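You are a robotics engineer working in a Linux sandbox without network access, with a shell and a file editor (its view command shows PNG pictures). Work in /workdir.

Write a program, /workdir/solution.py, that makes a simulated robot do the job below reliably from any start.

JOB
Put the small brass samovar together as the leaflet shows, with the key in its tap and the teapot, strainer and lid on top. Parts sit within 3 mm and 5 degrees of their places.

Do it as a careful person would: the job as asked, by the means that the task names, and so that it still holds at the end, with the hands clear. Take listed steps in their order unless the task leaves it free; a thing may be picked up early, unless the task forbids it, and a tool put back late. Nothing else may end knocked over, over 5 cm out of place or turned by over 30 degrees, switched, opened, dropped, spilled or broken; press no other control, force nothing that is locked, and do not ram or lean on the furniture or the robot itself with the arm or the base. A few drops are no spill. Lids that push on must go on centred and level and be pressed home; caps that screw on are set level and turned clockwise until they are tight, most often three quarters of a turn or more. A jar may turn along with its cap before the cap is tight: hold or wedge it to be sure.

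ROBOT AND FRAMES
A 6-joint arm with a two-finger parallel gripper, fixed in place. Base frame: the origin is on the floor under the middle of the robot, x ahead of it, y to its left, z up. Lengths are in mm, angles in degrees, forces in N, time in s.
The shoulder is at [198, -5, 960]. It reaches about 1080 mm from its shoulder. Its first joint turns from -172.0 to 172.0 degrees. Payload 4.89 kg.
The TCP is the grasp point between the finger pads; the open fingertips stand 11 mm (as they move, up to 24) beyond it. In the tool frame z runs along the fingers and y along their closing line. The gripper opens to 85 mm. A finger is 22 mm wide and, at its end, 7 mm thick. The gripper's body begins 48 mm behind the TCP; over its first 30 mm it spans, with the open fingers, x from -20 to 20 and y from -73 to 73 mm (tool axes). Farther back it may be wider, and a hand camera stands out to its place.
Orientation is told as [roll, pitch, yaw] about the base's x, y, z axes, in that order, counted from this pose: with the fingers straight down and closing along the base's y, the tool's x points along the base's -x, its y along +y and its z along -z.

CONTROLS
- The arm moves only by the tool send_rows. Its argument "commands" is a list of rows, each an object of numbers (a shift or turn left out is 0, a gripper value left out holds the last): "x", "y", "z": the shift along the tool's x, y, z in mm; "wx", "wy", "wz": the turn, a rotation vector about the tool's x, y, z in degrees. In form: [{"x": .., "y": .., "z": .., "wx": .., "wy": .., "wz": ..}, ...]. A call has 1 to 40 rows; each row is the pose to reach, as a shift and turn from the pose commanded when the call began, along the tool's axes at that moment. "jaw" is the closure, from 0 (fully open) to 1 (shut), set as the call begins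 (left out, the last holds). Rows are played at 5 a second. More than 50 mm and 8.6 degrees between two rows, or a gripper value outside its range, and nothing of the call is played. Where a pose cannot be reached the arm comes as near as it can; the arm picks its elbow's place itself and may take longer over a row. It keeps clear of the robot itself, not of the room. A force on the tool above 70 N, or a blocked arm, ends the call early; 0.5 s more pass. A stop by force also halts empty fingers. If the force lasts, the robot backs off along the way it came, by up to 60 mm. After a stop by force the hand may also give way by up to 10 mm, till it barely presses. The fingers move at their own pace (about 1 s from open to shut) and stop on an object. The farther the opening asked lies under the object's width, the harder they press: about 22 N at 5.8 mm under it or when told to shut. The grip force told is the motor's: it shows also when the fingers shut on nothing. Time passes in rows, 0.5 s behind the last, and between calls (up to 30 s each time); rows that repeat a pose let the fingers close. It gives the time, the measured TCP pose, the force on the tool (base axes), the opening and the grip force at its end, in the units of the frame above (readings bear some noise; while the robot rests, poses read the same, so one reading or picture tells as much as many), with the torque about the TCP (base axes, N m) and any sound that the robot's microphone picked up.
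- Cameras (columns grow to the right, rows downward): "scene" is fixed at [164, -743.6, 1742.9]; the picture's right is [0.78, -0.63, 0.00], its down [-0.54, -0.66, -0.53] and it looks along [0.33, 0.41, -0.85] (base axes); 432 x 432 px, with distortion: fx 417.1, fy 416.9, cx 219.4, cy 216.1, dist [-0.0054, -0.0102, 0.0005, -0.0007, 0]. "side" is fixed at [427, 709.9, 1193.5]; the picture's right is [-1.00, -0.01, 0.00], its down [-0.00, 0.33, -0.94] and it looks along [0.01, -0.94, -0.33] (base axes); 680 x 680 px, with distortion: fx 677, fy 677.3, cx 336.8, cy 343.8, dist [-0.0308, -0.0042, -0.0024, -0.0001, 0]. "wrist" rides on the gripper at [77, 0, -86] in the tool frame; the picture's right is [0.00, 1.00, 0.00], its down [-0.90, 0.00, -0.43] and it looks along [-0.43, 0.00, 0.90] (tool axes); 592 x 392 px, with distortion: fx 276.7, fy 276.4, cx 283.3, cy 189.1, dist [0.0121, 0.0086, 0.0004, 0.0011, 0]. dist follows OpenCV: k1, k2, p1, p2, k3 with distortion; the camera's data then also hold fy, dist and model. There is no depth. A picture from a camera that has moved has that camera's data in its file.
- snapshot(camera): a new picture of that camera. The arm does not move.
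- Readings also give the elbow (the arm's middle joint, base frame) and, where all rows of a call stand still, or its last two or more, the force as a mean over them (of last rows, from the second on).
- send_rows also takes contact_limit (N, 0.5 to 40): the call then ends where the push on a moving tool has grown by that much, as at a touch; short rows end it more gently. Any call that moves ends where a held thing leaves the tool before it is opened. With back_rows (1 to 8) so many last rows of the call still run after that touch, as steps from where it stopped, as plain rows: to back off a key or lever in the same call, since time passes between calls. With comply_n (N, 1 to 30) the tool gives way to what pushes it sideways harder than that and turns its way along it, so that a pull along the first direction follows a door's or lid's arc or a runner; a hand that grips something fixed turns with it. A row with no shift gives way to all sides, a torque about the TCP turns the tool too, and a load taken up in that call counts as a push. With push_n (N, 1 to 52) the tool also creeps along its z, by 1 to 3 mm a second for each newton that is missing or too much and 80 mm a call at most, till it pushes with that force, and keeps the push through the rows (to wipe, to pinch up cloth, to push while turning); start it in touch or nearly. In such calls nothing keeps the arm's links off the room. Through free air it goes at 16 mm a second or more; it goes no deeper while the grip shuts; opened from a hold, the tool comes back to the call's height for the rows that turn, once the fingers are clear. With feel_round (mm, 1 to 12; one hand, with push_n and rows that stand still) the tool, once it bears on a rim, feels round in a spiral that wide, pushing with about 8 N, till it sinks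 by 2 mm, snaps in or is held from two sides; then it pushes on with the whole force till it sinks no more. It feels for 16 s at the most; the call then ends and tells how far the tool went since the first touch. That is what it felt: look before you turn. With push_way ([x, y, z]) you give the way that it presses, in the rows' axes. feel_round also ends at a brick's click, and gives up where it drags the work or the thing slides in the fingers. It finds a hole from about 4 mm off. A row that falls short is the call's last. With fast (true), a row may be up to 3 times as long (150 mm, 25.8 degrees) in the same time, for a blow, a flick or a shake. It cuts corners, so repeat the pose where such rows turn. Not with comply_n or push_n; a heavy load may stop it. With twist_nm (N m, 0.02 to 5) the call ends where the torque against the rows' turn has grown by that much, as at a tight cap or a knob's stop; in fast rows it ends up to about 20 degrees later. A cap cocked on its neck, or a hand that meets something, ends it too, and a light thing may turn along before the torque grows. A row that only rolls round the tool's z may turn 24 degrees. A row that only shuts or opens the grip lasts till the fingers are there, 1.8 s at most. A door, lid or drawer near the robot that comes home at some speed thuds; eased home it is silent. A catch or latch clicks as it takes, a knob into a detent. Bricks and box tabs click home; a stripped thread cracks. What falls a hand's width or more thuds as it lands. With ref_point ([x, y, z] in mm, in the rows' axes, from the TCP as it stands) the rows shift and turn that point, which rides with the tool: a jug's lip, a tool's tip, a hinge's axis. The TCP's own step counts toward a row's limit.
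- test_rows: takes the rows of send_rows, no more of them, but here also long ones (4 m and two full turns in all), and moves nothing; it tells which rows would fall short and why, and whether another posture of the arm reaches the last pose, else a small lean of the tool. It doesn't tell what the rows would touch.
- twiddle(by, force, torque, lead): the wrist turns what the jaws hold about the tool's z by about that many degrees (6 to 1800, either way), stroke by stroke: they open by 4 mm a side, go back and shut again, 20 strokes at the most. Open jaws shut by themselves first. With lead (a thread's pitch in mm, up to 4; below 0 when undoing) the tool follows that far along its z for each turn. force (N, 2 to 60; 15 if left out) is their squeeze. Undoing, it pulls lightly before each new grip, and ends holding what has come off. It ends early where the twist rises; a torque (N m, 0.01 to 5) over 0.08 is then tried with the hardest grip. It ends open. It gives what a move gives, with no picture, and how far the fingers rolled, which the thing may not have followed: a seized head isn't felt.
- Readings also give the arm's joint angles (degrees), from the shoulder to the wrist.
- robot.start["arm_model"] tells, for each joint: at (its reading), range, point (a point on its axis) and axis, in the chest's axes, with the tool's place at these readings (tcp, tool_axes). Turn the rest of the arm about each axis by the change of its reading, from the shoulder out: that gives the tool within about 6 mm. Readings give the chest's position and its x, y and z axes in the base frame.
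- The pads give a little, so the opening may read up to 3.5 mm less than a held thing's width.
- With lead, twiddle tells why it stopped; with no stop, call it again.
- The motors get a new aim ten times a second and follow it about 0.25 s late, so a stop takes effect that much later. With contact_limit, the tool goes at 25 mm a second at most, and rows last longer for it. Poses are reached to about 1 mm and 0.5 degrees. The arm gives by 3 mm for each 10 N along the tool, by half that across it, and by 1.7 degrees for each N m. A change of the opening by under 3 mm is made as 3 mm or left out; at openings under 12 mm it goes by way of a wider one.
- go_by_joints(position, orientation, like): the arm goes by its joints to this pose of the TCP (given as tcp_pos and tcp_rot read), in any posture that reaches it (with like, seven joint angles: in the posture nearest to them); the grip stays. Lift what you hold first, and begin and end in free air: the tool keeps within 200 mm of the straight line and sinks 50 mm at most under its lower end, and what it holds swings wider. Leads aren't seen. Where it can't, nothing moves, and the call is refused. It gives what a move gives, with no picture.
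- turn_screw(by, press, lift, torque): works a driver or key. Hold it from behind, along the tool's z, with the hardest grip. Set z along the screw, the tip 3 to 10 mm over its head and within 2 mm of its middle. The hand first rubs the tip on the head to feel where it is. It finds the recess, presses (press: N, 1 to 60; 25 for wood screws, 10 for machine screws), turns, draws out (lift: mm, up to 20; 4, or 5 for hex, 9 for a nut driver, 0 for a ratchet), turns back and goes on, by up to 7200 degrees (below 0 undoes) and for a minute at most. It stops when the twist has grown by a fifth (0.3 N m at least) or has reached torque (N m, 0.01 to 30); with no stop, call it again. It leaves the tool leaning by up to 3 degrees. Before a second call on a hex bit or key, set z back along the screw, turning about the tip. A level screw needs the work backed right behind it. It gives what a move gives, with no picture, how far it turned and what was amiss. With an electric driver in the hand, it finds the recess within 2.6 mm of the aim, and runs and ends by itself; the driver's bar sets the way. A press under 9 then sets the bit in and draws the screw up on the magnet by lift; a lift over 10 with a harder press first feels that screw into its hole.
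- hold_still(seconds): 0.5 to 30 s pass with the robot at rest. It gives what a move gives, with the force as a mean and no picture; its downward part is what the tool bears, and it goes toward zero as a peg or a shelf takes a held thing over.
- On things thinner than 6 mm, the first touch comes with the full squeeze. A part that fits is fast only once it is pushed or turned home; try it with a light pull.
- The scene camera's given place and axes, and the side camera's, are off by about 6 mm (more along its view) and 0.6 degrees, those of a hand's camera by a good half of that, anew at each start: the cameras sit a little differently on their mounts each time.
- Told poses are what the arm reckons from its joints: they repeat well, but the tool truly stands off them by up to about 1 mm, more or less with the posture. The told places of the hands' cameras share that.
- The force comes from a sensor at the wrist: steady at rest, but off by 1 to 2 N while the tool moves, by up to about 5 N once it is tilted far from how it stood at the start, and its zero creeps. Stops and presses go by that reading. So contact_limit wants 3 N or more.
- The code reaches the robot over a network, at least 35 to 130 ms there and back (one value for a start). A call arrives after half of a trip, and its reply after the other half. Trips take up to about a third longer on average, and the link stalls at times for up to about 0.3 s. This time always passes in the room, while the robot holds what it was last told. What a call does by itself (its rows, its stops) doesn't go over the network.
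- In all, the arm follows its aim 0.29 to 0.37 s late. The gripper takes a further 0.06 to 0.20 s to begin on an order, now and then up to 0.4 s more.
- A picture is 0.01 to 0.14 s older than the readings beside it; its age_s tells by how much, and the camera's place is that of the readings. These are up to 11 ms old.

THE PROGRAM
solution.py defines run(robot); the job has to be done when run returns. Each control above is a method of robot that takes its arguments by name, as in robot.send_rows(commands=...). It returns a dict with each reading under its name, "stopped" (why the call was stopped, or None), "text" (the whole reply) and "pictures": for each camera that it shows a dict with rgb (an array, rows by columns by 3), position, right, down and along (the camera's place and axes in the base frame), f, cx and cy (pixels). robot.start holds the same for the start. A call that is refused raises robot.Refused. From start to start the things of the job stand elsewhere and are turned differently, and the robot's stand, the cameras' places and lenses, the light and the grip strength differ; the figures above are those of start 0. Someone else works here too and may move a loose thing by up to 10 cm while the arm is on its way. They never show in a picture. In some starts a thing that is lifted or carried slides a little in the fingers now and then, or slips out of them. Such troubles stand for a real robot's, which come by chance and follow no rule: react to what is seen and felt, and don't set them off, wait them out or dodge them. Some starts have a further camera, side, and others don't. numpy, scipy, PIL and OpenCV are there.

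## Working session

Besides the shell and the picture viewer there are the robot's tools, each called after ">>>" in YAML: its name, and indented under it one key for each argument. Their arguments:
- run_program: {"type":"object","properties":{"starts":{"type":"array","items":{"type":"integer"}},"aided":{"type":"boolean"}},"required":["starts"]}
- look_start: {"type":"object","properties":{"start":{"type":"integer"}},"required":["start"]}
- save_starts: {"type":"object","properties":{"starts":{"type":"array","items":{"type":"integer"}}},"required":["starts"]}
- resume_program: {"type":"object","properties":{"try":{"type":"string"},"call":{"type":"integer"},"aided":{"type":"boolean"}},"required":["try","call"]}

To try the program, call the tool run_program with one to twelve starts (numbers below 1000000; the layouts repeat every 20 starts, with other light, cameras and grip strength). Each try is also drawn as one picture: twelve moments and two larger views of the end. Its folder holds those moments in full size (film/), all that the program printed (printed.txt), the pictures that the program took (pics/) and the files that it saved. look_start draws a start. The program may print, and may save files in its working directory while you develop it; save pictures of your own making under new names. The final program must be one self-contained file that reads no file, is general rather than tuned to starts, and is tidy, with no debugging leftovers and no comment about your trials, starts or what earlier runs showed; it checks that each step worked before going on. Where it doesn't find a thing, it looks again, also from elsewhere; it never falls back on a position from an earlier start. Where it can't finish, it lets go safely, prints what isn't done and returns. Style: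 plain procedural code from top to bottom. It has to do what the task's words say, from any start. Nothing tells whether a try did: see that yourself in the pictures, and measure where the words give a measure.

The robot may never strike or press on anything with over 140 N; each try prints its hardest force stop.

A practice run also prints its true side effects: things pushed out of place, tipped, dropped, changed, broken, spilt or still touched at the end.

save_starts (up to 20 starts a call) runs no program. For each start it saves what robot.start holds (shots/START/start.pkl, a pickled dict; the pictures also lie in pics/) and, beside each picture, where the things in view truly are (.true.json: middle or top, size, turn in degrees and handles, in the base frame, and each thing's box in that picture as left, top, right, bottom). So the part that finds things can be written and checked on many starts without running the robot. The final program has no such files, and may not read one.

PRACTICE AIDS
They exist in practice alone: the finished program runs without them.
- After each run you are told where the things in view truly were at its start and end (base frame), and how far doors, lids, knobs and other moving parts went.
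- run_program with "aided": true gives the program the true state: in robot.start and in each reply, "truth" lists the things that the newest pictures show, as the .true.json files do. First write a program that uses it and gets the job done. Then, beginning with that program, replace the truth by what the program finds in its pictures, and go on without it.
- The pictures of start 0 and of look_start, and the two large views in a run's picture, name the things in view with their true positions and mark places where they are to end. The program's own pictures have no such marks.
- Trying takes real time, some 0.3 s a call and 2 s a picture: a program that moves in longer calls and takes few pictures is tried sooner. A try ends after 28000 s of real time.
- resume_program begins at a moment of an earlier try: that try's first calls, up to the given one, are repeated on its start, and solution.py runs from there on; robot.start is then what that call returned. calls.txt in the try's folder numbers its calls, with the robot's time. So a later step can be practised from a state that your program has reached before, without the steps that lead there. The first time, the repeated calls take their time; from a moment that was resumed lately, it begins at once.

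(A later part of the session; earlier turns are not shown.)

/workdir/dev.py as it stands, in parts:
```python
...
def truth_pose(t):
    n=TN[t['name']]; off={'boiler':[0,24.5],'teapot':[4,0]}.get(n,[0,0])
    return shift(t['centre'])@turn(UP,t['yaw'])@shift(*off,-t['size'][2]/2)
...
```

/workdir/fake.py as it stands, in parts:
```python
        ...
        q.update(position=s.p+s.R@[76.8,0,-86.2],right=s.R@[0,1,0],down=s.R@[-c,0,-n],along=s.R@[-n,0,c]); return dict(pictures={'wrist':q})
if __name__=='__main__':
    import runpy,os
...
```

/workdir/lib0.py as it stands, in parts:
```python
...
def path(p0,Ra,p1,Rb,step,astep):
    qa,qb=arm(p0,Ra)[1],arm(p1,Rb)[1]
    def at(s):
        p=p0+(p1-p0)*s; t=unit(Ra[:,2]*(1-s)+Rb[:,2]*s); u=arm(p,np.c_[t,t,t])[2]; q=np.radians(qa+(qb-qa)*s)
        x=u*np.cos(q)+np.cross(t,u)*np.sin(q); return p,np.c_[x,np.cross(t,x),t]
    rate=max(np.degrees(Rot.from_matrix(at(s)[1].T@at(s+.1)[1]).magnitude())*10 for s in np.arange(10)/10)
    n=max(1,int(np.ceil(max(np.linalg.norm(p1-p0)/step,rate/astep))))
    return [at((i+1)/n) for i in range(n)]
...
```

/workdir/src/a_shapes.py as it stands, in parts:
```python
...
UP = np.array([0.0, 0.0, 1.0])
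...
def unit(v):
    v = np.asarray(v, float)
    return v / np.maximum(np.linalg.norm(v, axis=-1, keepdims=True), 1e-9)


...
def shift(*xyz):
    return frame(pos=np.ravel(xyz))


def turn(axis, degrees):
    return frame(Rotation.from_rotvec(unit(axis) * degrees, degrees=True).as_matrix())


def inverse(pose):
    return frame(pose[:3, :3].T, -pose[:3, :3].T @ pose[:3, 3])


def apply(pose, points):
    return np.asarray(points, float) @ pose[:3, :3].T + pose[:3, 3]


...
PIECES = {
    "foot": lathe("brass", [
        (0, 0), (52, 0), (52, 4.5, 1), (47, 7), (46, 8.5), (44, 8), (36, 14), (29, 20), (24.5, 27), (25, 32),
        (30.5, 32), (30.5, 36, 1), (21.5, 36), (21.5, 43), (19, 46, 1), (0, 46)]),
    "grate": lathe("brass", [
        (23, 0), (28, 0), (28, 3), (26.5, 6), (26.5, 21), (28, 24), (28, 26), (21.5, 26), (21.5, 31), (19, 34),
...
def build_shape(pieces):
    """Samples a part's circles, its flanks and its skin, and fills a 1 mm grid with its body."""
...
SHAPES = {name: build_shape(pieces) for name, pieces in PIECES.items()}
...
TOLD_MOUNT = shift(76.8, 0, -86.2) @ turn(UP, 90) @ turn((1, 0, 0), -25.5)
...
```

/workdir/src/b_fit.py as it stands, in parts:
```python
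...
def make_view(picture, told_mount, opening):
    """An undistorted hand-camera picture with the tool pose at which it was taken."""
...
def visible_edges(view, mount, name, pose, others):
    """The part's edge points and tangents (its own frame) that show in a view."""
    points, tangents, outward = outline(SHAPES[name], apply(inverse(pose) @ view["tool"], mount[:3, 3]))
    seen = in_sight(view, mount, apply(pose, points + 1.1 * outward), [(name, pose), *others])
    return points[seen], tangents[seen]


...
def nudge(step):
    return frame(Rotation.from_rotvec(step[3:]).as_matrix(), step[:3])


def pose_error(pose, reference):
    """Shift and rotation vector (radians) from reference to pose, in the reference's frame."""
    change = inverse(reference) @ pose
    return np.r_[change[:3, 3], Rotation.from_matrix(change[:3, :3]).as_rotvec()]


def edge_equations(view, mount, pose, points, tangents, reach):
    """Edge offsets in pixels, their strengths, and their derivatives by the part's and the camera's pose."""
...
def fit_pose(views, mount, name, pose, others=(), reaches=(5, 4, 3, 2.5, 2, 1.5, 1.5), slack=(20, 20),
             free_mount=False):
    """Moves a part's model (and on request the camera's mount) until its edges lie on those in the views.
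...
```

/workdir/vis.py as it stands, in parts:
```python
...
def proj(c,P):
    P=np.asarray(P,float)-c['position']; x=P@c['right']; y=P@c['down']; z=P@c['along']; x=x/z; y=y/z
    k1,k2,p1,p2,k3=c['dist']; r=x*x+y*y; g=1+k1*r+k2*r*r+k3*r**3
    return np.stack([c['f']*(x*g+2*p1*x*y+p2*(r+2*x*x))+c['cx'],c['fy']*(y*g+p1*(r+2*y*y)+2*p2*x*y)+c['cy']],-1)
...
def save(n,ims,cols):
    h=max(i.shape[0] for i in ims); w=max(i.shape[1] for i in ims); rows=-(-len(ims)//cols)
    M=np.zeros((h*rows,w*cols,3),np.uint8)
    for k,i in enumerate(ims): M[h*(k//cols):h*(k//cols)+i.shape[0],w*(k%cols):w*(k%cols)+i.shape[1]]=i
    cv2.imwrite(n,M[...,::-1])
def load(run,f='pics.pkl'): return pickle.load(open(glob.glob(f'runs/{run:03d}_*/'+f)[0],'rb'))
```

```bash
cd /workdir; cat > t3.py <<'E'
from dev import *
import sys
P=pickle.load(open(f'runs/009_start{sys.argv[1]}/pics.pkl','rb'))
save('v/a.png',[p['rgb'] for p in P if p['k']=='survey'],3)
print([(i,p.get('name')) for i,p in enumerate(P)])
print(P[-1]['T'])
E
python3 t3.py 20
```

```text
[(0, None), (1, None), (2, None), (3, None), (4, None), (5, None), (6, None), (7, None), (8, 'boiler'), (9, 'boiler'), (10, 'boiler'), (11, 'crown'), (12, 'crown'), (13, 'crown'), (14, 'key'), (15, 'key'), (16, 'key'), (17, 'foot'), (18, 'foot'), (19, 'foot'), (20, 'foot'), (21, 'foot'), (22, 'grate'), (23, 'grate'), (24, 'grate'), (25, 'boiler lid'), (26, 'boiler lid'), (27, 'boiler lid'), (28, 'boiler lid'), (29, 'teapot'), (30, 'teapot'), (31, 'teapot'), (32, 'strainer'), (33, 'strainer'), (34, 'strainer'), (35, 'teapot lid'), (36, 'teapot lid'), (37, 'teapot lid'), (38, 'teapot lid')]
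{'foot': {'name': 'samovar foot', 'centre': [617.0, -257.0, 763.0], 'size': [104.0, 104.0, 46.0], 'yaw': 7.0, 'tilt': 0, 'foot_top_z': [740.0, 786.0]}, 'grate': {'name': 'fire grate', 'centre': [408.0, -433.0, 763.0], 'size': [56.0, 56.0, 34.0], 'yaw': 145.0, 'tilt': 14, 'foot_top_z': [740.0, 787.0]}, 'boiler': {'name': 'samovar boiler', 'centre': [444.0, 132.0, 819.0], 'size': [172.0, 160.0, 140.0], 'yaw': -72.0, 'tilt': 0, 'foot_top_z': [749.0, 889.0]}, 'key': {'name': 'tap key', 'centre': [444.0, -68.0, 774.0], 'size': [30.0, 15.0, 50.0], 'yaw': 157.0, 'tilt': 0, 'foot_top_z': [749.0, 799.0]}, 'boiler lid': {'name': 'boiler lid', 'centre': [550.0, -427.0, 768.0], 'size': [112.0, 112.0, 38.0], 'yaw': -80.0, 'tilt': 0, 'foot_top_z': [749.0, 787.0]}, 'crown': {'name': 'teapot crown', 'centre': [572.0, -100.0, 767.0], 'size': [59.0, 59.0, 36.0], 'yaw': 168.0, 'tilt': 0, 'foot_top_z': [749.0, 785.0]}, 'teapot': {'name': 'small rose teapot', 'centre': [468.0, -654.0, 781.0], 'size': [134.0, 76.0, 64.0], 'yaw': 97.0, 'tilt': 0, 'foot_top_z': [749.0, 813.0]}, 'strainer': {'name': 'tea strainer', 'centre': [556.0, -641.0, 767.0], 'size': [49.0, 49.0, 36.0], 'yaw': -91.0, 'tilt': 0, 'foot_top_z': [749.0, 785.0]}, 'teapot lid': {'name': 'small rose teapot lid', 'centre': [646.0, -700.0, 761.0], 'size': [50.0, 50.0, 32.0], 'yaw': -42.0, 'tilt': 25, 'foot_top_z': [731.0, 791.0]}, 'blue felt board': {'name': 'blue felt board', 'centre': [534.0, 16.0, 755.0], 'size': [260.0, 280.0, 31.0], 'yaw': -98.0, 'tilt': 0, 'foot_top_z': [740.0, 771.0]}, 'leaflet': {'name': 'samovar leaflet', 'centre': [841.0, -264.0, 873.0], 'size': [420.0, 193.0, 265.0], 'yaw': -98.0, 'tilt': 0, 'foot_top_z': [740.0, 1005.0]}, 'grey felt board': {'name': 'grey felt board', 'centre': [542.0, -555.0, 744.0], 'size':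 [260.0, 280.0, 9.0], 'yaw': -91.0, 'tilt': 0, 'foot_top_z': [740.0, 749.0]}, 'brass weight of 500 g': {'name': 'brass weight of 500 g', 'centre': [650.0, 500.0, 779.0], 'size': [41.0, 41.0, 57.0], 'yaw': 90.0, 'tilt': 0, 'foot_top_z': [750.0, 807.0]}}
```

View /workdir/v/a.png

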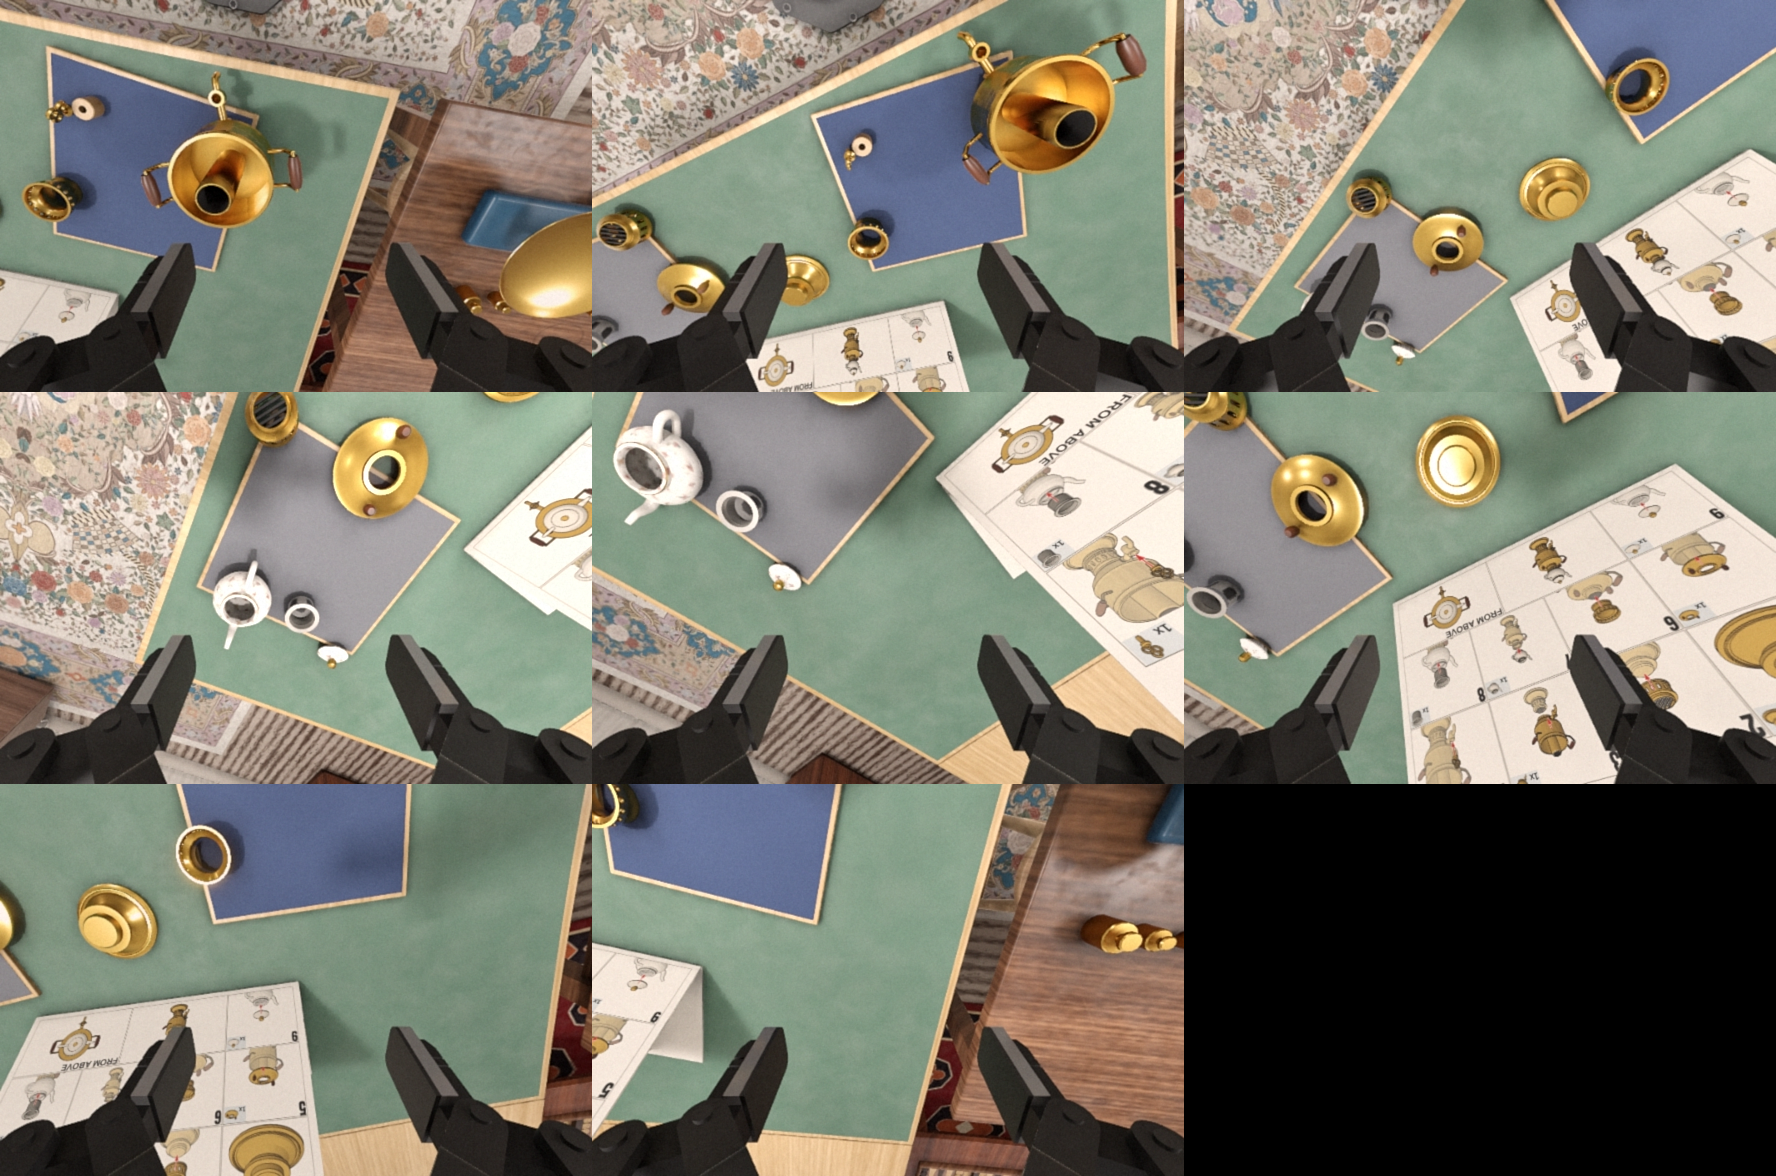

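```bash
cd /workdir; cat > t4.py <<'E'
from dev import *
from vis import proj
out=[]
for st in (20,23,25,26,29,30):
    P=pickle.load(open(f'runs/009_start{st}/pics.pkl','rb'))
    t=P[7]['T']['leaflet']; L=shift(t['centre'][0],t['centre'][1],740)@turn(UP,t['yaw'])
    U,V=np.meshgrid(np.linspace(-210,210,840),np.linspace(1,0,594))
    Q=apply(L,np.stack([U,-96+135*V,265*V],-1))
    best=np.zeros(U.shape); im=np.zeros(U.shape+(3,),np.uint8)
    for p in P:
        m=proj(p,Q).astype(np.float32); d=(Q-p['position'])@p['along']
        ok=(m[...,0]>2)&(m[...,0]<589)&(m[...,1]>2)&(m[...,1]<235)&(d>20)
        n=L[:3,:3]@unit([0,-265,135]); v=p['position']-Q
        sc=ok*(v@n)/np.linalg.norm(v,axis=2)/np.maximum(d,1)**2
        g=cv2.remap(p['rgb'],m[...,0],m[...,1],cv2.INTER_CUBIC); k=sc>best; im[k]=g[k]; best[k]=sc[k]
    out.append(im)
save('v/a.png',out,2)
P=pickle.load(open(f'runs/009_start20/pics.pkl','rb'))
save('v/b.png',[cv2.resize(p['rgb'][60:300,163:403],(360,360),interpolation=cv2.INTER_CUBIC) for p in P if p['k']=='close'],6)
E
python3 t4.py
```

```text
/workdir/t4.py:11: RuntimeWarning: overflow encountered in cast
  m=proj(p,Q).astype(np.float32); d=(Q-p['position'])@p['along']
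```

View /workdir/v/a.png

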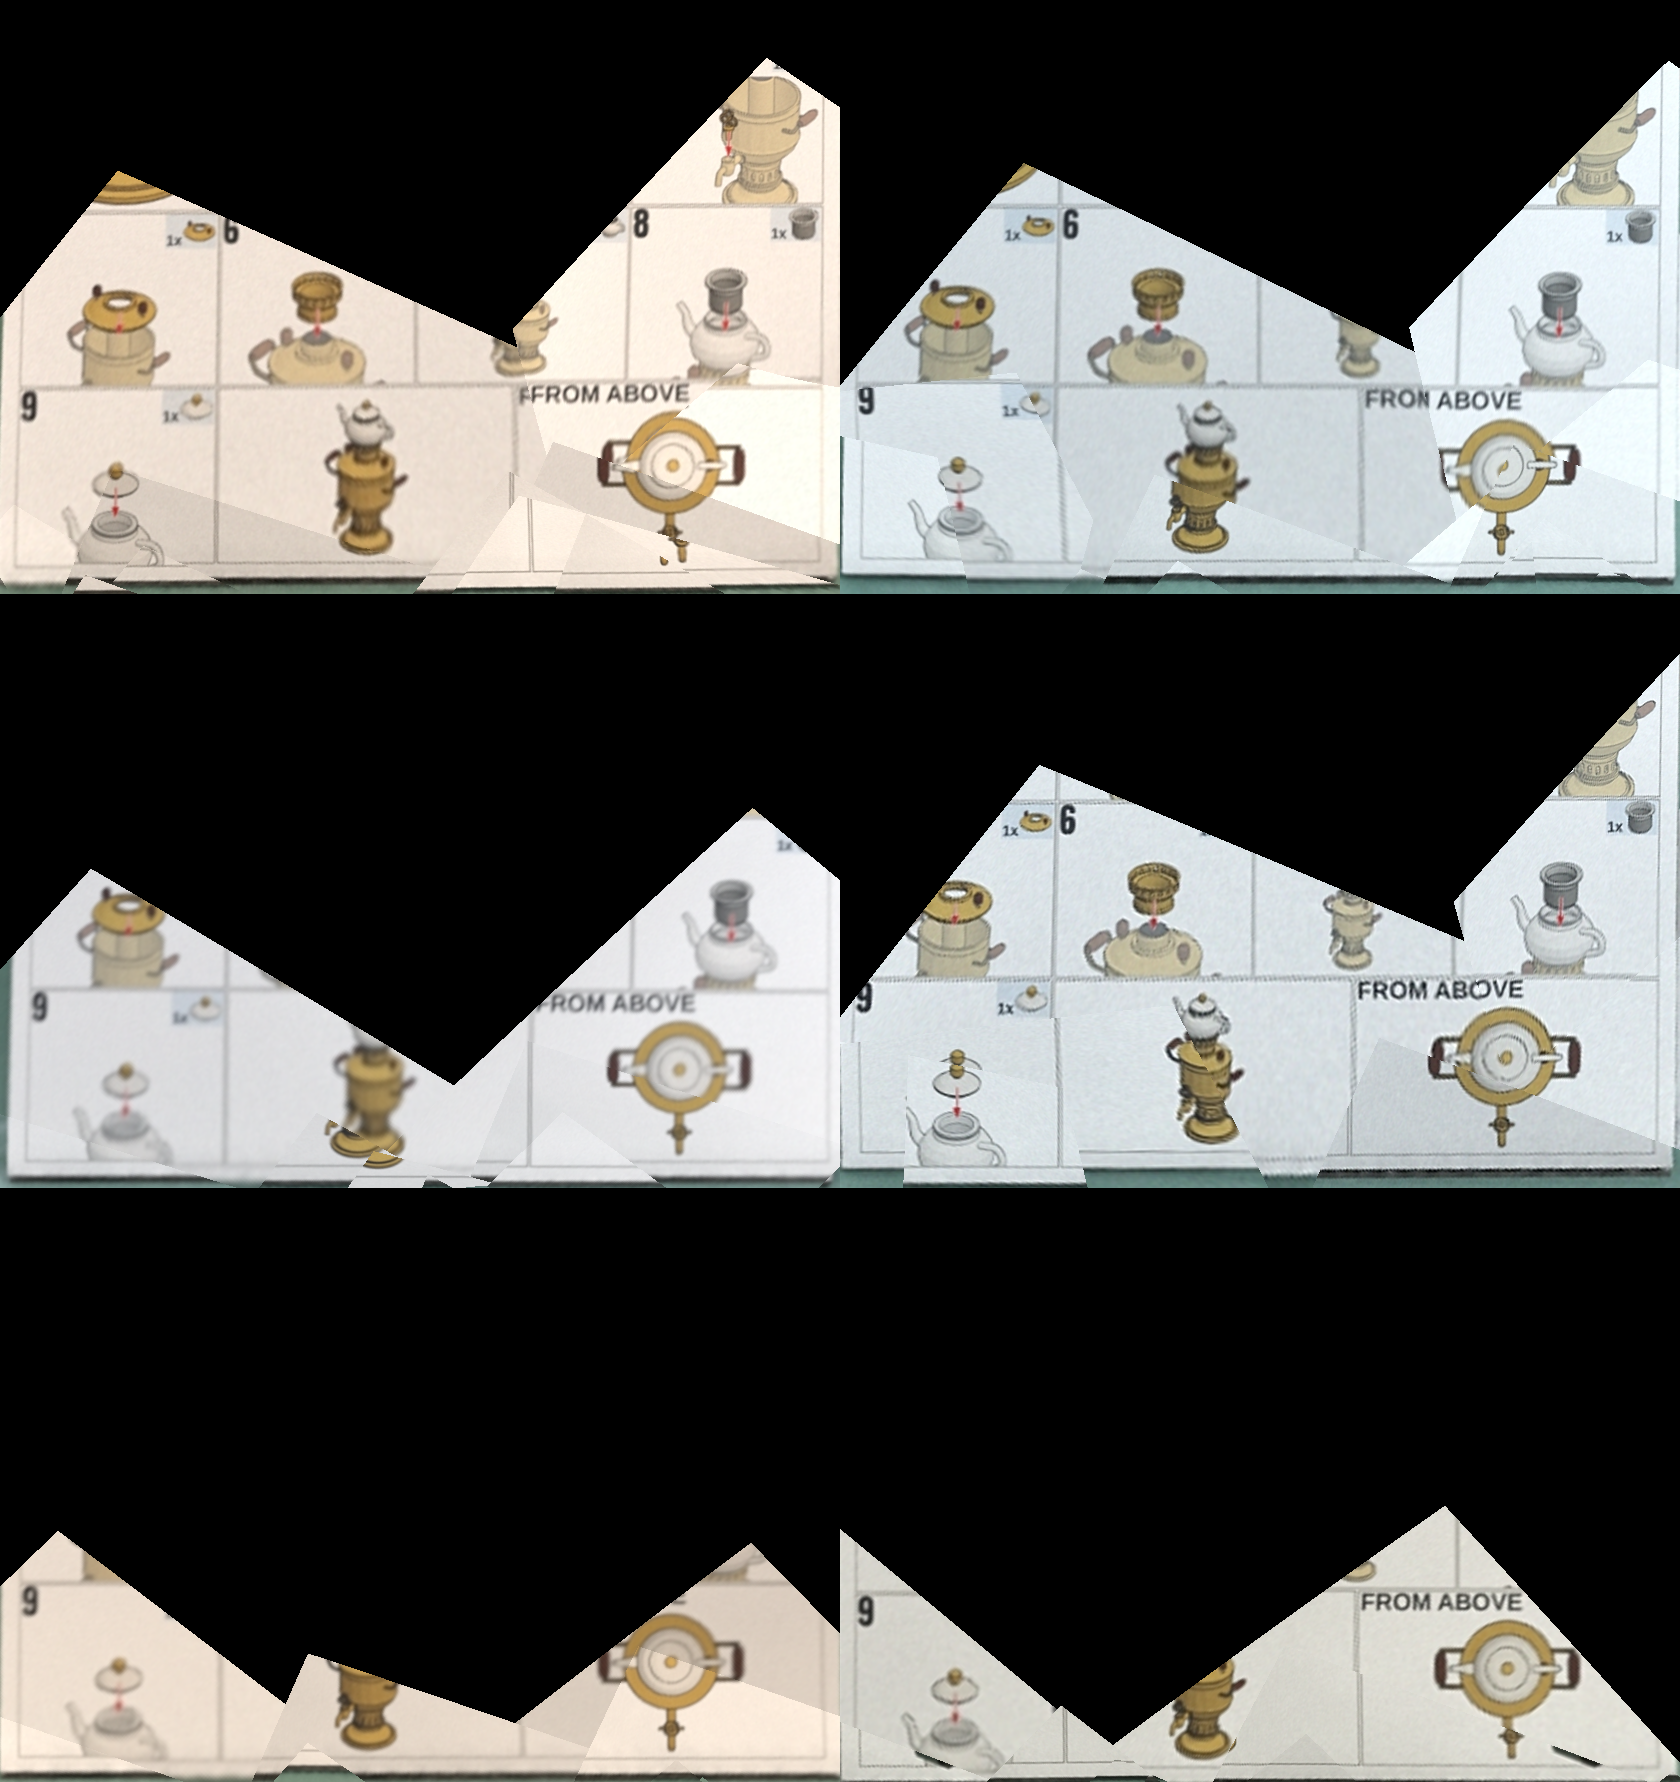

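View /workdir/v/b.png

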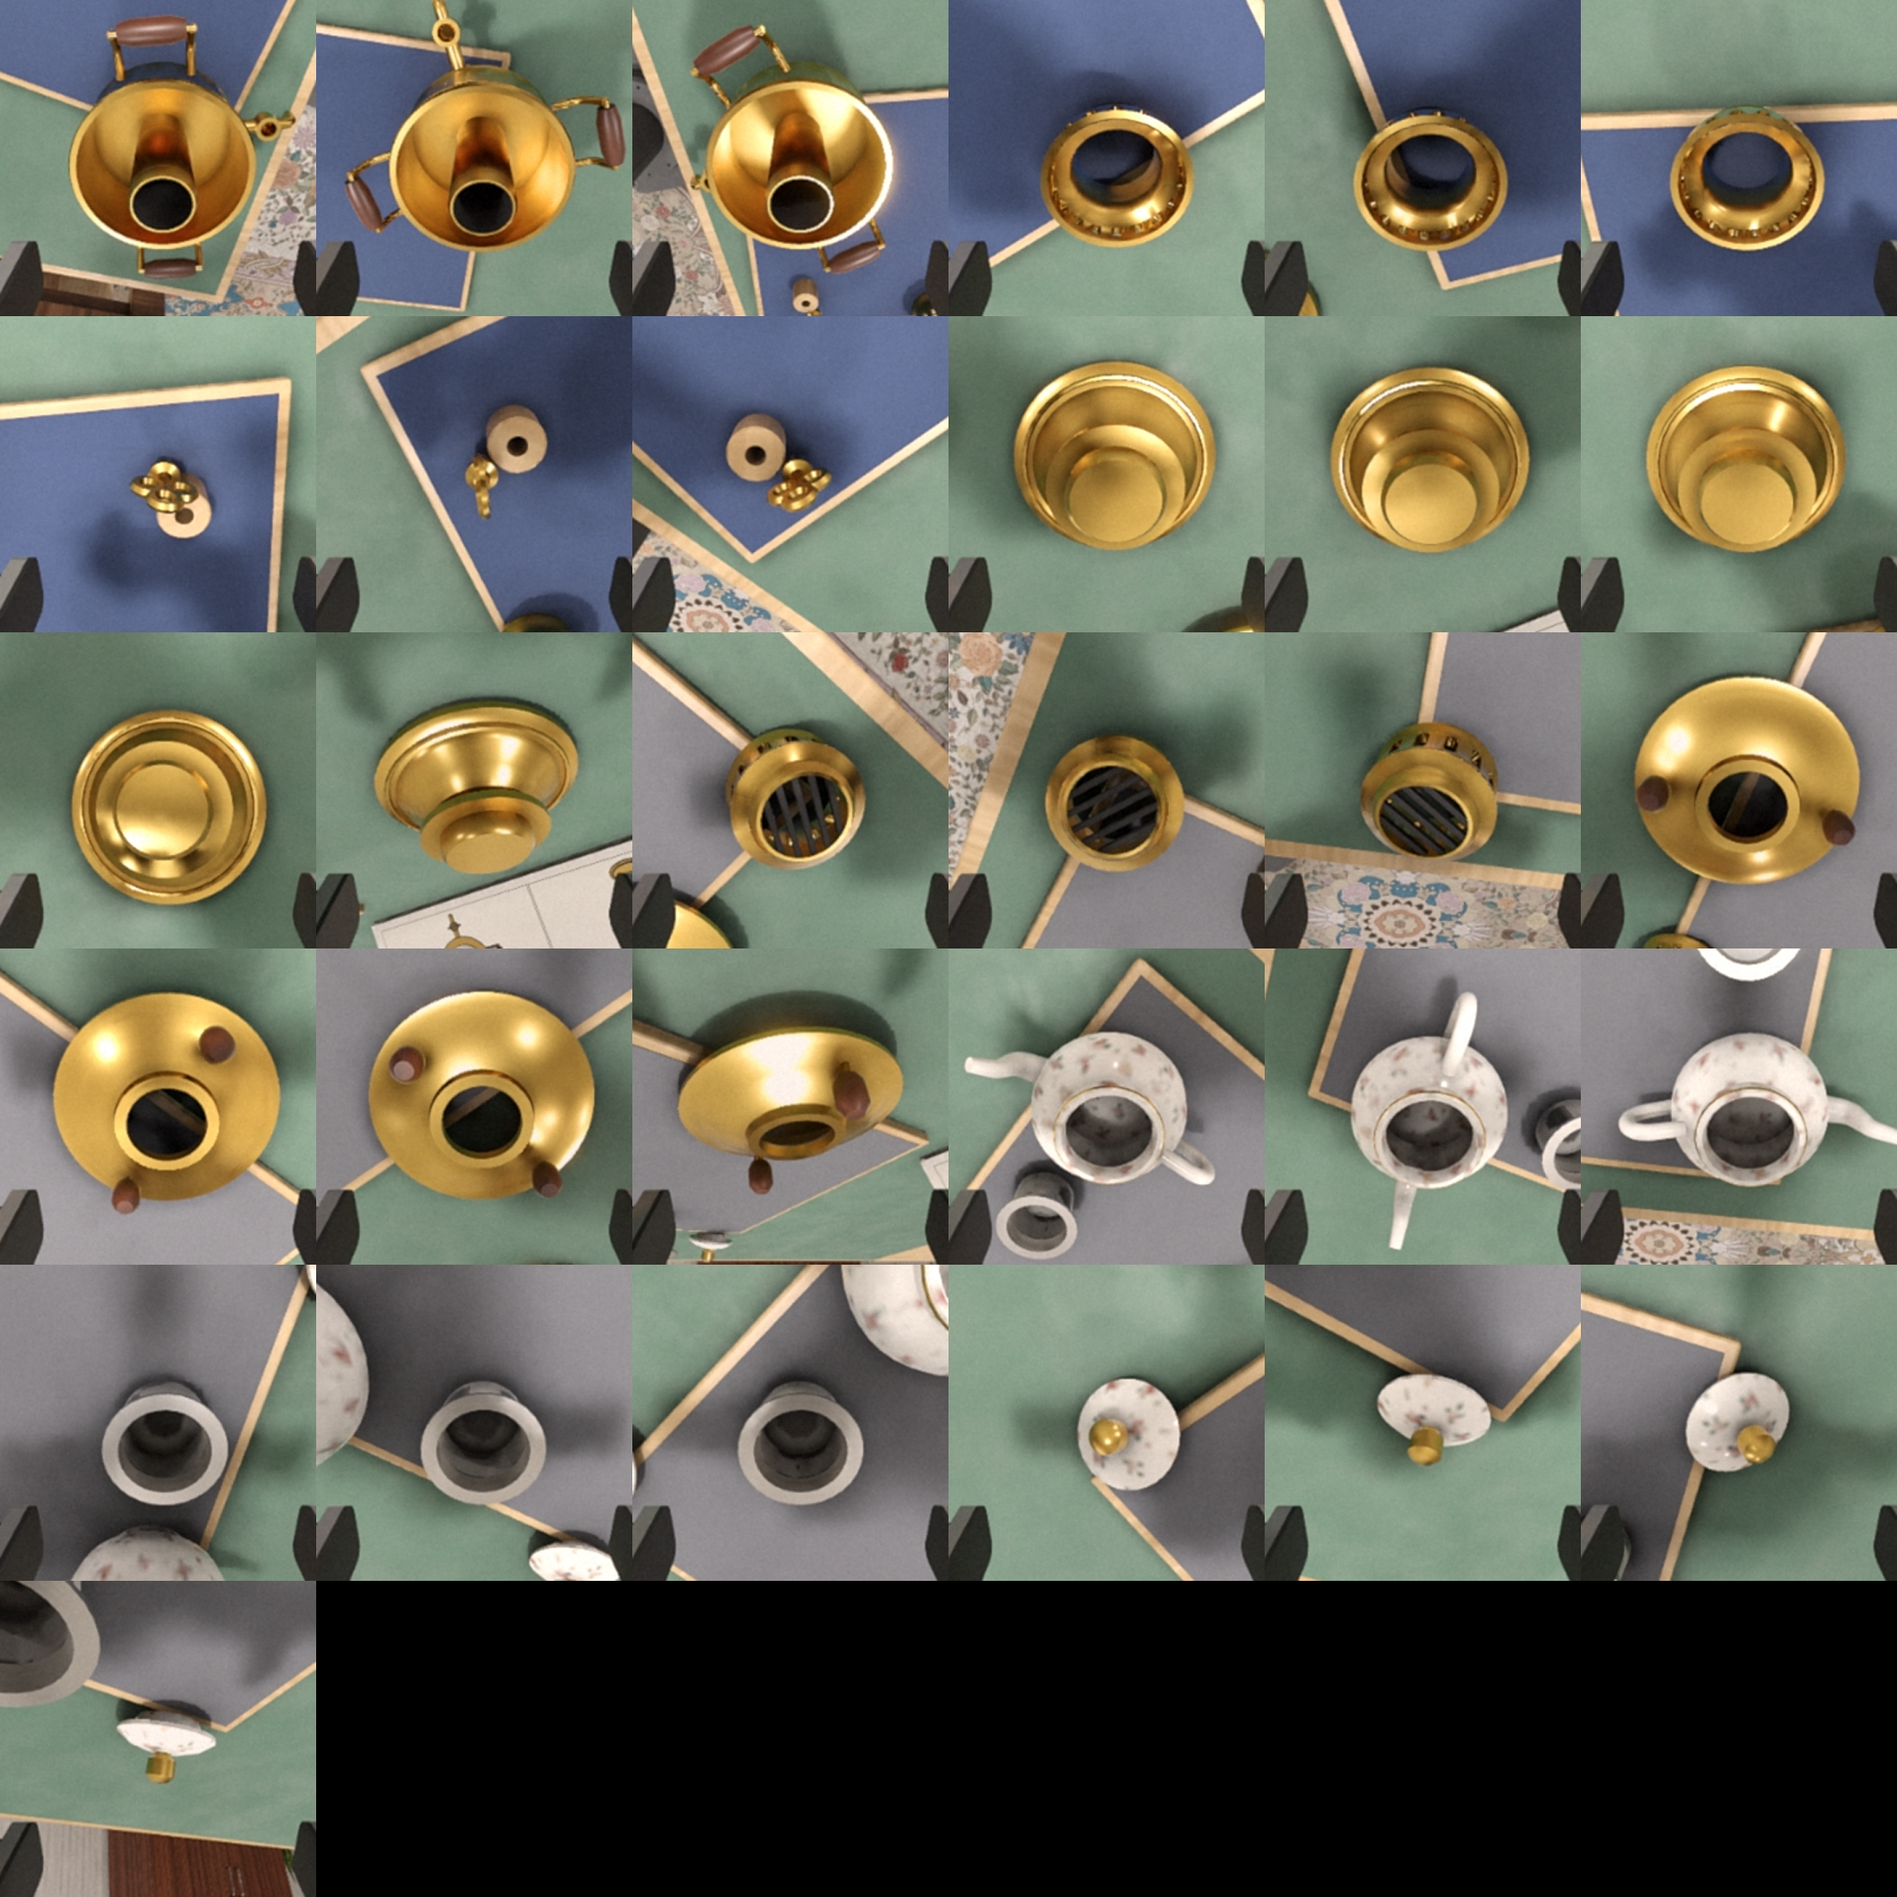

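```bash
cd /workdir; cat > ba.py <<'E'
"""joint refinement of profiles, mounts and poses on run 9"""
from dev import *
import os,sys,copy
STS=(20,23,25,26,29,30)
def getdata():
    D={}
    for st in STS:
        P=pickle.load(open(f'runs/009_start{st}/pics.pkl','rb'))
        for p in P:
            if p['k']=='close':
                d=D.setdefault((st,p['name']),dict(views=[],truth=[])); v=make_view(p,TOLD_MOUNT,p['w']); v['image']=v['image']; d['views'].append(v); d['truth'].append(p['T'][p['name']])
    for k,d in D.items():
        t=d['truth'][-1]; keep=[np.allclose(q['centre'],t['centre'],atol=1.5) for q in d['truth']]
        d['views']=[v for v,q in zip(d['views'],keep) if q]; d['t']=t; d['p0']=truth_pose(t)
    return D
def init(D):
    if os.path.exists('ba_state.pkl'): return pickle.load(open('ba_state.pkl','rb'))
    M={}; Pz={}
    for st in STS:
        M[st]=TOLD_MOUNT
    for (st,n),d in D.items():
        t=d['t']; c=shift(t['centre']); best=None
        for az in (range(0,360,45) if t['tilt']>2 else [0]):
            p=c@turn([np.cos(np.radians(az)),np.sin(np.radians(az)),0],t['tilt'])@inverse(c)@d['p0']
            p,m,mm=fit_pose(d['views'],M[st],n,p,reaches=(8,6,5,4,3,2,2,1.5,1.5),slack=(1,10 if t['tilt']>2 else .5),free_mount=True)
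            if best is None or np.nanmean(m)>best[0]: best=(np.nanmean(m),p,mm)
        Pz[st,n]=best[1]; d['m']=best[2]; print(st,n,t['tilt'],round(best[0],2),np.round(pose_error(best[2],TOLD_MOUNT)*[1,1,1,57,57,57],1))
    for st in STS: M[st]=TOLD_MOUNT@nudge(np.median([pose_error(d['m'],TOLD_MOUNT) for k,d in D.items() if k[0]==st],0))
    return M,Pz
def attribute(name,pts):
    """for lathe pieces: param index pairs, weights, radial and axial directions"""
    best=np.full(len(pts),.05); out=np.zeros((len(pts),2),int)-1; w=np.zeros(len(pts)); rad=np.zeros((len(pts),3)); ax=np.zeros((len(pts),3))
    for col,prof,place in PIECES[name]:
        if any(len(v)>2 and v[2]<0 for v in prof[1:3]) and len(prof)==4: continue
        base=IDX[name,KEY[id(prof)]]
        L=apply(inverse(place),pts); q=np.c_[np.hypot(L[:,0],L[:,1]),L[:,2]]; c=np.array([v[:2] for v in prof],float); s=np.roll(c,-1,0)-c
        f=np.clip(((q[:,None]-c)*s).sum(2)/(s*s).sum(1),0,1); dist=np.linalg.norm(q[:,None]-c-f[...,None]*s,axis=2); k=dist.argmin(1); r=np.arange(len(q)); u=dist[r,k]<best
        best[u]=dist[r,k][u]; out[u]=np.c_[base+2*k,base+2*((k+1)%len(c))][u]; w[u]=f[r,k][u]; rad[u]=(unit(L*[1,1,0])@place[:3,:3].T)[u]; ax[u]=place[:3,2]
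    return out,w,rad,ax
IDX={};KEY={};PROF={}
def register():
    n=0
    for name,pieces in PIECES.items():
        for i,(col,prof,place) in enumerate(pieces):
            if any(len(v)>2 and v[2]<0 for v in prof[1:3]) and len(prof)==4: continue
            key=str(prof); KEY[id(prof)]=key
            if (name,key) not in IDX: IDX[name,key]=n; PROF[name,key]=np.array([v[:2] for v in prof],float); n+=2*len(prof)
    return n
def ba(D,M,Pz,reaches,shape_sigma=1.0,names=None):
    ns=register(); x=np.zeros(ns); mi={st:ns+6*i for i,st in enumerate(STS)}; pi={k:ns+6*len(STS)+6*i for i,k in enumerate(D)}; N=ns+6*len(STS)+6*len(D)
    prior=np.full(ns,shape_sigma**-2.)
    for (name,key),c in PROF.items():
        b=IDX[name,key]; H=D[20,name]['t']['size'][2] if name!='holder' else 0
        for j,(r,z) in enumerate(c):
            if r==0: prior[b+2*j]=1e6
            if (z==0 or z==H) and key==KEY[id(PIECES[name][0][1])]: prior[b+2*j+1]=1e3
    for reach in reaches:
        A=np.zeros((N,N)); b=np.zeros(N); A[range(ns),range(ns)]=prior; b[:ns]=-prior*x; score={}
        for st in STS:
            w=np.r_[[4]*3,[.01]*3]**-2.; i=np.arange(6)+mi[st]; A[i,i]+=w; b[i]-=w*pose_error(M[st],TOLD_MOUNT)
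        for (st,n),d in D.items():
            pose=Pz[st,n]; i=np.arange(6)+pi[st,n]; flat=d['t']['tilt']==0
            w=np.r_[.3,.3,.12,.001,.001,.01]**-2. if flat else np.r_[3,3,3,.1,.1,.05]**-2.
            A[i,i]+=w
            if flat: b[i]-=w*pose_error(pose,d['p0'])
            for v in d['views']:
                pts,tan=visible_edges(v,M[st],n,pose,())
                if len(pts)<12: continue
                off,stg,sl=edge_equations(v,M[st],pose,pts,tan,reach)
                wt=stg/(1+(off/(.35*reach))**2)**2*.3; score.setdefault(n,[]).append(np.mean(stg*np.exp(-(off/.9)**2)))
                o,f,rad,ax=attribute(n,pts); J=np.zeros((len(pts),N),np.float32); r=np.arange(len(pts)); u=o[:,0]>=0
                for col,ww in ((0,1-f),(1,f)):
                    J[r[u],o[u,col]]+=((sl[:,:3]*rad).sum(1)*ww)[u]; J[r[u],o[u,col]+1]+=((sl[:,:3]*ax).sum(1)*ww)[u]
                J[:,i]=sl[:,:6]; J[:,mi[st]:mi[st]+6]=sl[:,6:]; c=np.flatnonzero(np.abs(J).sum(0)); J=J[:,c].astype(float)
                A[np.ix_(c,c)]+=J.T@(J*wt[:,None]); b[c]+=J.T@(wt*off)
        s=np.linalg.solve(A,b); x+=s[:ns]
        for st in STS: M[st]=M[st]@nudge(s[mi[st]:mi[st]+6])
        for k in D: Pz[k]=Pz[k]@nudge(s[pi[k]:pi[k]+6])
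        for name,pieces in PIECES.items():
            for col,prof,place in pieces:
                if id(prof) in KEY:
                    key=KEY[id(prof)]; c=PROF[name,key]+x[IDX[name,key]:IDX[name,key]+2*len(prof)].reshape(-1,2)
                    prof[:]=[(max(0,a) if a>.02 else 0,z,*v[2:]) for (a,z),v in zip(c,prof)]
            SHAPES[name]=build_shape(pieces)
        print(reach,{n:round(np.mean(v),2) for n,v in score.items()},flush=True)
    for st in STS: print(st,np.round(pose_error(M[st],TOLD_MOUNT)*[1,1,1,57,57,57],2))
    done=set()
    for name,pieces in PIECES.items():
        for col,prof,place in pieces:
            if id(prof) in KEY and (name,KEY[id(prof)]) not in done:
                done.add((name,KEY[id(prof)])); print(name,', '.join('('+', '.join('%g'%round(a,1) for a in v)+')' for v in prof))
if __name__=='__main__':
    D=getdata(); M,Pz=init(D)
    ba(D,M,Pz,eval(sys.argv[1]),float(sys.argv[2]))
    pickle.dump((M,Pz),open('ba_state.pkl','wb')); pickle.dump(PIECES,open('ba_pieces.pkl','wb'))
E
export OMP_NUM_THREADS=1 OPENBLAS_NUM_THREADS=1; time timeout 550 python3 ba.py "(4,4,3,3,3,2.5,2.5,2,2,2,1.5,1.5)" 1.0
```

```text
20 boiler 0 0.32 [-3.4  1.6 -1.2  0.7  0.6 -0. ]
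20 crown 0 0.26 [-0.9 -1.   0.8 -0.2  0.1  0.1]
20 key 0 0.33 [-0.6  0.8 -3.6  0.1  0.1  0.2]
20 foot 0 0.23 [-1.3 -1.2 -2.3 -0.3  0.3 -0.2]
20 grate 14 0.28 [ 0.5  0.6 -3.2  0.3 -0.2 -0.1]
20 boiler lid 0 0.2 [ 0.4  4.9 -1.9  1.6 -0.3  0.1]
20 teapot 0 0.31 [-0.7  0.4 -0.8  0.5  0.  -0.1]
20 strainer 0 0.21 [-0.8  0.4 -0.5  0.2  0.1  0.1]
20 teapot lid 25 0.3 [-0.8  0.5 -2.   0.4 -0.1 -0.1]
23 boiler 0 0.47 [-1.  -1.9  3.7 -0.2  0.3  0.3]
23 crown 21 0.41 [-0.4  3.5  1.2  1.6  0.   0. ]
23 key 0 0.59 [-0.4 -1.5 -1.8 -0.   0.1 -0. ]
23 foot 0 0.33 [-0.1 -2.   2.9 -0.7  0.   0.1]
23 grate 15 0.31 [ 0.8 -0.9  3.3 -0.3 -0.3 -0.2]
23 boiler lid 9 0.39 [-2.5 -0.6  7.4  0.3  0.9  1. ]
23 teapot 0 0.37 [ 0.6 -1.9  4.1 -0.5 -0.1 -0.4]
23 strainer 0 0.78 [-1.1  0.3  8.9  0.7  0.3  0.2]
23 teapot lid 0 0.83 [-1.  -1.3  8.3  0.1  0.3 -0. ]
25 boiler 0 0.3 [ 1.1  1.6 -1.8  0.7 -0.3  0.2]
25 crown 15 0.27 [ 0.4  0.3 -1.2  0.3 -0.1 -0.1]
25 key 0 0.28 [-1.   0.6 -2.   0.2  0.5 -0.2]
25 foot 0 0.32 [-0.7  3.3 -2.9  1.7  0.3  0.4]
25 grate 0 0.24 [ 0.6 -1.7 -2.  -0.3 -0.2 -0.1]
25 boiler lid 0 0.38 [-1.2  4.4  0.1  2.4  0.4  0. ]
25 teapot 0 0.47 [-0.7  0.9 -1.1  1.1  0.3  0.3]
25 strainer 0 0.24 [-0.4 -0.   4.3  0.6  0.2  0.1]
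25 teapot lid 21 0.27 [-0.3 -2.4 -1.1 -0.2  0.   0.1]
26 boiler 0 0.34 [-3.5 -2.2 -1.2 -0.4  0.3  0.3]
26 crown 0 0.26 [-1.8  1.1 -0.1  0.4  0.3  0.1]
26 key 0 0.31 [-0.  -0.2 -5.1  0.  -0.1 -0.1]
26 foot 0 0.27 [-0.6  0.2 -2.1  0.2 -0.1 -0.1]
26 grate 15 0.3 [ 0.9 -0.6 -0.6 -0.1 -0.4 -0.2]
26 boiler lid 0 0.22 [ 2.   4.2 -1.2  1.3 -0.8 -0. ]
26 teapot 22 0.29 [ 0.3  0.3 -1.2  0.1 -0.4 -0.2]
26 strainer 0 0.24 [-0.3 -0.2 -0.4 -0.1  0.   0. ]
26 teapot lid 0 0.24 [ 0.2  1.  -3.4  0.4 -0.2 -0.2]
29 boiler 0 0.53 [-0.7  1.4 -0.1  0.4  0.8  0.1]
29 crown 20 0.36 [-3.1  0.6  0.5 -0.   1.4  0.5]
29 key 0 0.32 [-0.8  1.1 -6.1  0.3  0.7  0.1]
29 foot 0 0.55 [ 0.2  3.1  4.1  1.1  0.7 -0.1]
29 grate 14 0.3 [ 0.2  1.4 -0.3  0.4  0.2  0.1]
29 boiler lid 0 0.42 [ 3.   0.1  2.7  0.1 -0.3 -0.4]
29 teapot 0 0.37 [-2.2  0.7  4.8  0.1  1.1  0.4]
29 strainer 21 0.75 [ 1.9  0.6  3.7  0.3  0.2 -0. ]
29 teapot lid 0 0.78 [2.5 0.3 2.2 0.1 0.  0.1]
30 boiler 0 0.56 [-0.8 -1.5 -3.3 -1.   0.5  0.2]
30 crown 23 0.46 [-3.  -1.4 -1.3 -1.   1.2  0.1]
30 key 0 0.47 [-1.1  0.9 -4.   0.2  0.5  0.2]
30 foot 0 0.54 [-1.6  1.3  1.3 -0.2  0.8  0.1]
30 grate 0 0.32 [-1.   1.6  1.9  0.1  0.5  0.2]
30 boiler lid 0 0.42 [ 0.2 -0.1 -0.4 -0.8  0.3  0. ]
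30 teapot 0 0.45 [-1.7 -2.2  3.1 -1.2  0.6  0.3]
30 strainer 0 0.78 [ 1.2  1.   0.1 -0.4  0.  -0. ]
30 teapot lid 0 0.81 [ 0.4  0.  -1.3 -0.7  0.3 -0.2]
4 {'boiler': np.float64(0.34), 'crown': np.float64(0.27), 'key': np.float64(0.32), 'foot': np.float64(0.26), 'grate': np.float64(0.24), 'boiler lid': np.float64(0.24), 'teapot': np.float64(0.28), 'strainer': np.float64(0.27), 'teapot lid': np.float64(0.32)}
4 {'boiler': np.float64(0.39), 'crown': np.float64(0.29), 'key': np.float64(0.34), 'foot': np.float64(0.31), 'grate': np.float64(0.26), 'boiler lid': np.float64(0.27), 'teapot': np.float64(0.3), 'strainer': np.float64(0.33), 'teapot lid': np.float64(0.39)}
3 {'boiler': np.float64(0.43), 'crown': np.float64(0.32), 'key': np.float64(0.38), 'foot': np.float64(0.38), 'grate': np.float64(0.29), 'boiler lid': np.float64(0.32), 'teapot': np.float64(0.33), 'strainer': np.float64(0.4), 'teapot lid': np.float64(0.45)}
3 {'boiler': np.float64(0.46), 'crown': np.float64(0.33), 'key': np.float64(0.4), 'foot': np.float64(0.43), 'grate': np.float64(0.31), 'boiler lid': np.float64(0.36), 'teapot': np.float64(0.34), 'strainer': np.float64(0.46), 'teapot lid': np.float64(0.48)}
3 {'boiler': np.float64(0.48), 'crown': np.float64(0.34), 'key': np.float64(0.4), 'foot': np.float64(0.46), 'grate': np.float64(0.33), 'boiler lid': np.float64(0.41), 'teapot': np.float64(0.35), 'strainer': np.float64(0.49), 'teapot lid': np.float64(0.5)}
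2.5 {'boiler': np.float64(0.51), 'crown': np.float64(0.36), 'key': np.float64(0.41), 'foot': np.float64(0.48), 'grate': np.float64(0.35), 'boiler lid': np.float64(0.44), 'teapot': np.float64(0.36), 'strainer': np.float64(0.51), 'teapot lid': np.float64(0.52)}
2.5 {'boiler': np.float64(0.52), 'crown': np.float64(0.37), 'key': np.float64(0.41), 'foot': np.float64(0.49), 'grate': np.float64(0.37), 'boiler lid': np.float64(0.46), 'teapot': np.float64(0.37), 'strainer': np.float64(0.52), 'teapot lid': np.float64(0.53)}
2 {'boiler': np.float64(0.53), 'crown': np.float64(0.39), 'key': np.float64(0.42), 'foot': np.float64(0.5), 'grate': np.float64(0.4), 'boiler lid': np.float64(0.46), 'teapot': np.float64(0.38), 'strainer': np.float64(0.52), 'teapot lid': np.float64(0.53)}
2 {'boiler': np.float64(0.53), 'crown': np.float64(0.4), 'key': np.float64(0.42), 'foot': np.float64(0.5), 'grate': np.float64(0.42), 'boiler lid': np.float64(0.47), 'teapot': np.float64(0.39), 'strainer': np.float64(0.52), 'teapot lid': np.float64(0.53)}
2 {'boiler': np.float64(0.53), 'crown': np.float64(0.41), 'key': np.float64(0.42), 'foot': np.float64(0.5), 'grate': np.float64(0.44), 'boiler lid': np.float64(0.47), 'teapot': np.float64(0.39), 'strainer': np.float64(0.52), 'teapot lid': np.float64(0.53)}
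1.5 {'boiler': np.float64(0.53), 'crown': np.float64(0.43), 'key': np.float64(0.42), 'foot': np.float64(0.5), 'grate': np.float64(0.45), 'boiler lid': np.float64(0.47), 'teapot': np.float64(0.4), 'strainer': np.float64(0.53), 'teapot lid': np.float64(0.53)}
1.5 {'boiler': np.float64(0.53), 'crown': np.float64(0.44), 'key': np.float64(0.42), 'foot': np.float64(0.5), 'grate': np.float64(0.45), 'boiler lid': np.float64(0.47), 'teapot': np.float64(0.39), 'strainer': np.float64(0.53), 'teapot lid': np.float64(0.53)}
20 [-0.38  1.31 -3.56  0.71 -0.15 -0.19]
23 [-1.3  -0.96  7.55  0.28  0.39 -0.  ]
25 [-0.57 -1.25 -3.71  0.32  0.23  0.23]
26 [ 0.72 -0.21 -2.94  0.02 -0.5   0.09]
29 [1.92 0.46 1.74 0.22 0.18 0.12]
30 [ 1.09  0.74 -1.46 -0.54  0.08  0.04]
foot (0, 0), (51.4, 0), (52.5, 5.5, 1), (47.4, 7.4), (46.4, 9), (44, 8), (36, 14), (29, 20), (24.5, 27), (25, 32), (30.2, 31.2), (31.3, 36, 1), (22.3, 36.1), (22.2, 41.9), (19.7, 46, 1), (0, 46)
grate (23.2, 0), (28.7, -0), (28.7, 3), (26.9, 6), (28, 21), (28.8, 24.3), (28.8, 26), (22.1, 26), (22, 29.8), (18.1, 34), (18, 34, 1), (17.4, 24), (23, 24)
boiler (23, 0), (28.5, 0), (28.5, 5), (27, 8), (40, 17), (49, 28), (55, 39.1), (52.7, 43), (54.2, 91), (54.4, 94), (54.9, 102), (55.1, 104.9), (51.3, 104.6, 1), (52, 40), (18, 40), (17.2, 140), (15.1, 140, 1), (16, 10), (23, 10)
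boiler (0, 17), (5, 18), (7.9, 25), (8.9, 39), (9.2, 41.1, 1), (5.5, 41.3, 1), (5, 25), (0, 25)
boiler (0, -18.8), (4.6, -18.1), (6.7, -10), (6.7, 10.1), (4.8, 18), (0, 18.9)
key (0, 0), (3.2, 0), (4.2, 2.9), (4, 17), (6.9, 17.2), (7.6, 19.8), (3.8, 22.6), (3.1, 27), (0, 27)
key (3.8, -2.1), (7.2, -1.9), (6.7, 2.1), (4.6, 1.6)
boiler lid (47.9, -0), (50.3, -0), (51, 6), (56, 5.8), (56.6, 9.6), (42, 15), (24.3, 22.2), (24.3, 26.7, 1), (18.7, 26.9, 1), (19.3, 19.8), (48, 6)
boiler lid (0, 20), (4.3, 20.1), (6.8, 26), (6.6, 33), (4.8, 38.2), (0, 38)
crown (19.2, 0), (23.5, 0), (23.6, 2.9), (22.3, 6), (21.9, 17), (28, 25.3), (29.4, 33.9), (30.2, 36, 1), (27.1, 36, 1), (25.6, 27.1), (19.2, 23.4), (18.8, 4)
teapot (0, 0), (24.5, 0), (24.5, 9), (33, 15), (39, 23.8), (40.5, 32.9), (38.6, 41.9), (32.2, 51.1), (24.3, 56), (24.2, 64, 1), (20.8, 64, 1), (20.5, 54.2), (35, 35), (22, 12), (0, 12)
strainer (0, 0), (16.8, 0), (19.7, 3.3), (19.9, 34), (24.2, 33.7), (24.8, 36, 1), (18.5, 36, 1), (18, 3), (0, 2)
teapot lid (0, -0), (15.2, 0), (16, 7), (25.2, 7.6), (25.4, 8.6), (17.2, 14.3), (6, 17), (0, 17)
teapot lid (0, 17), (4.1, 16.9), (6.9, 20.6), (7.1, 29), (3.8, 31.9), (0, 32)
holder (0, 0), (13, 0), (13, 22, 1), (4.7, 22, 1), (4.7, 4), (0, 4)
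real	0m25.999s
user	0m25.008s
sys	0m1.437s
```

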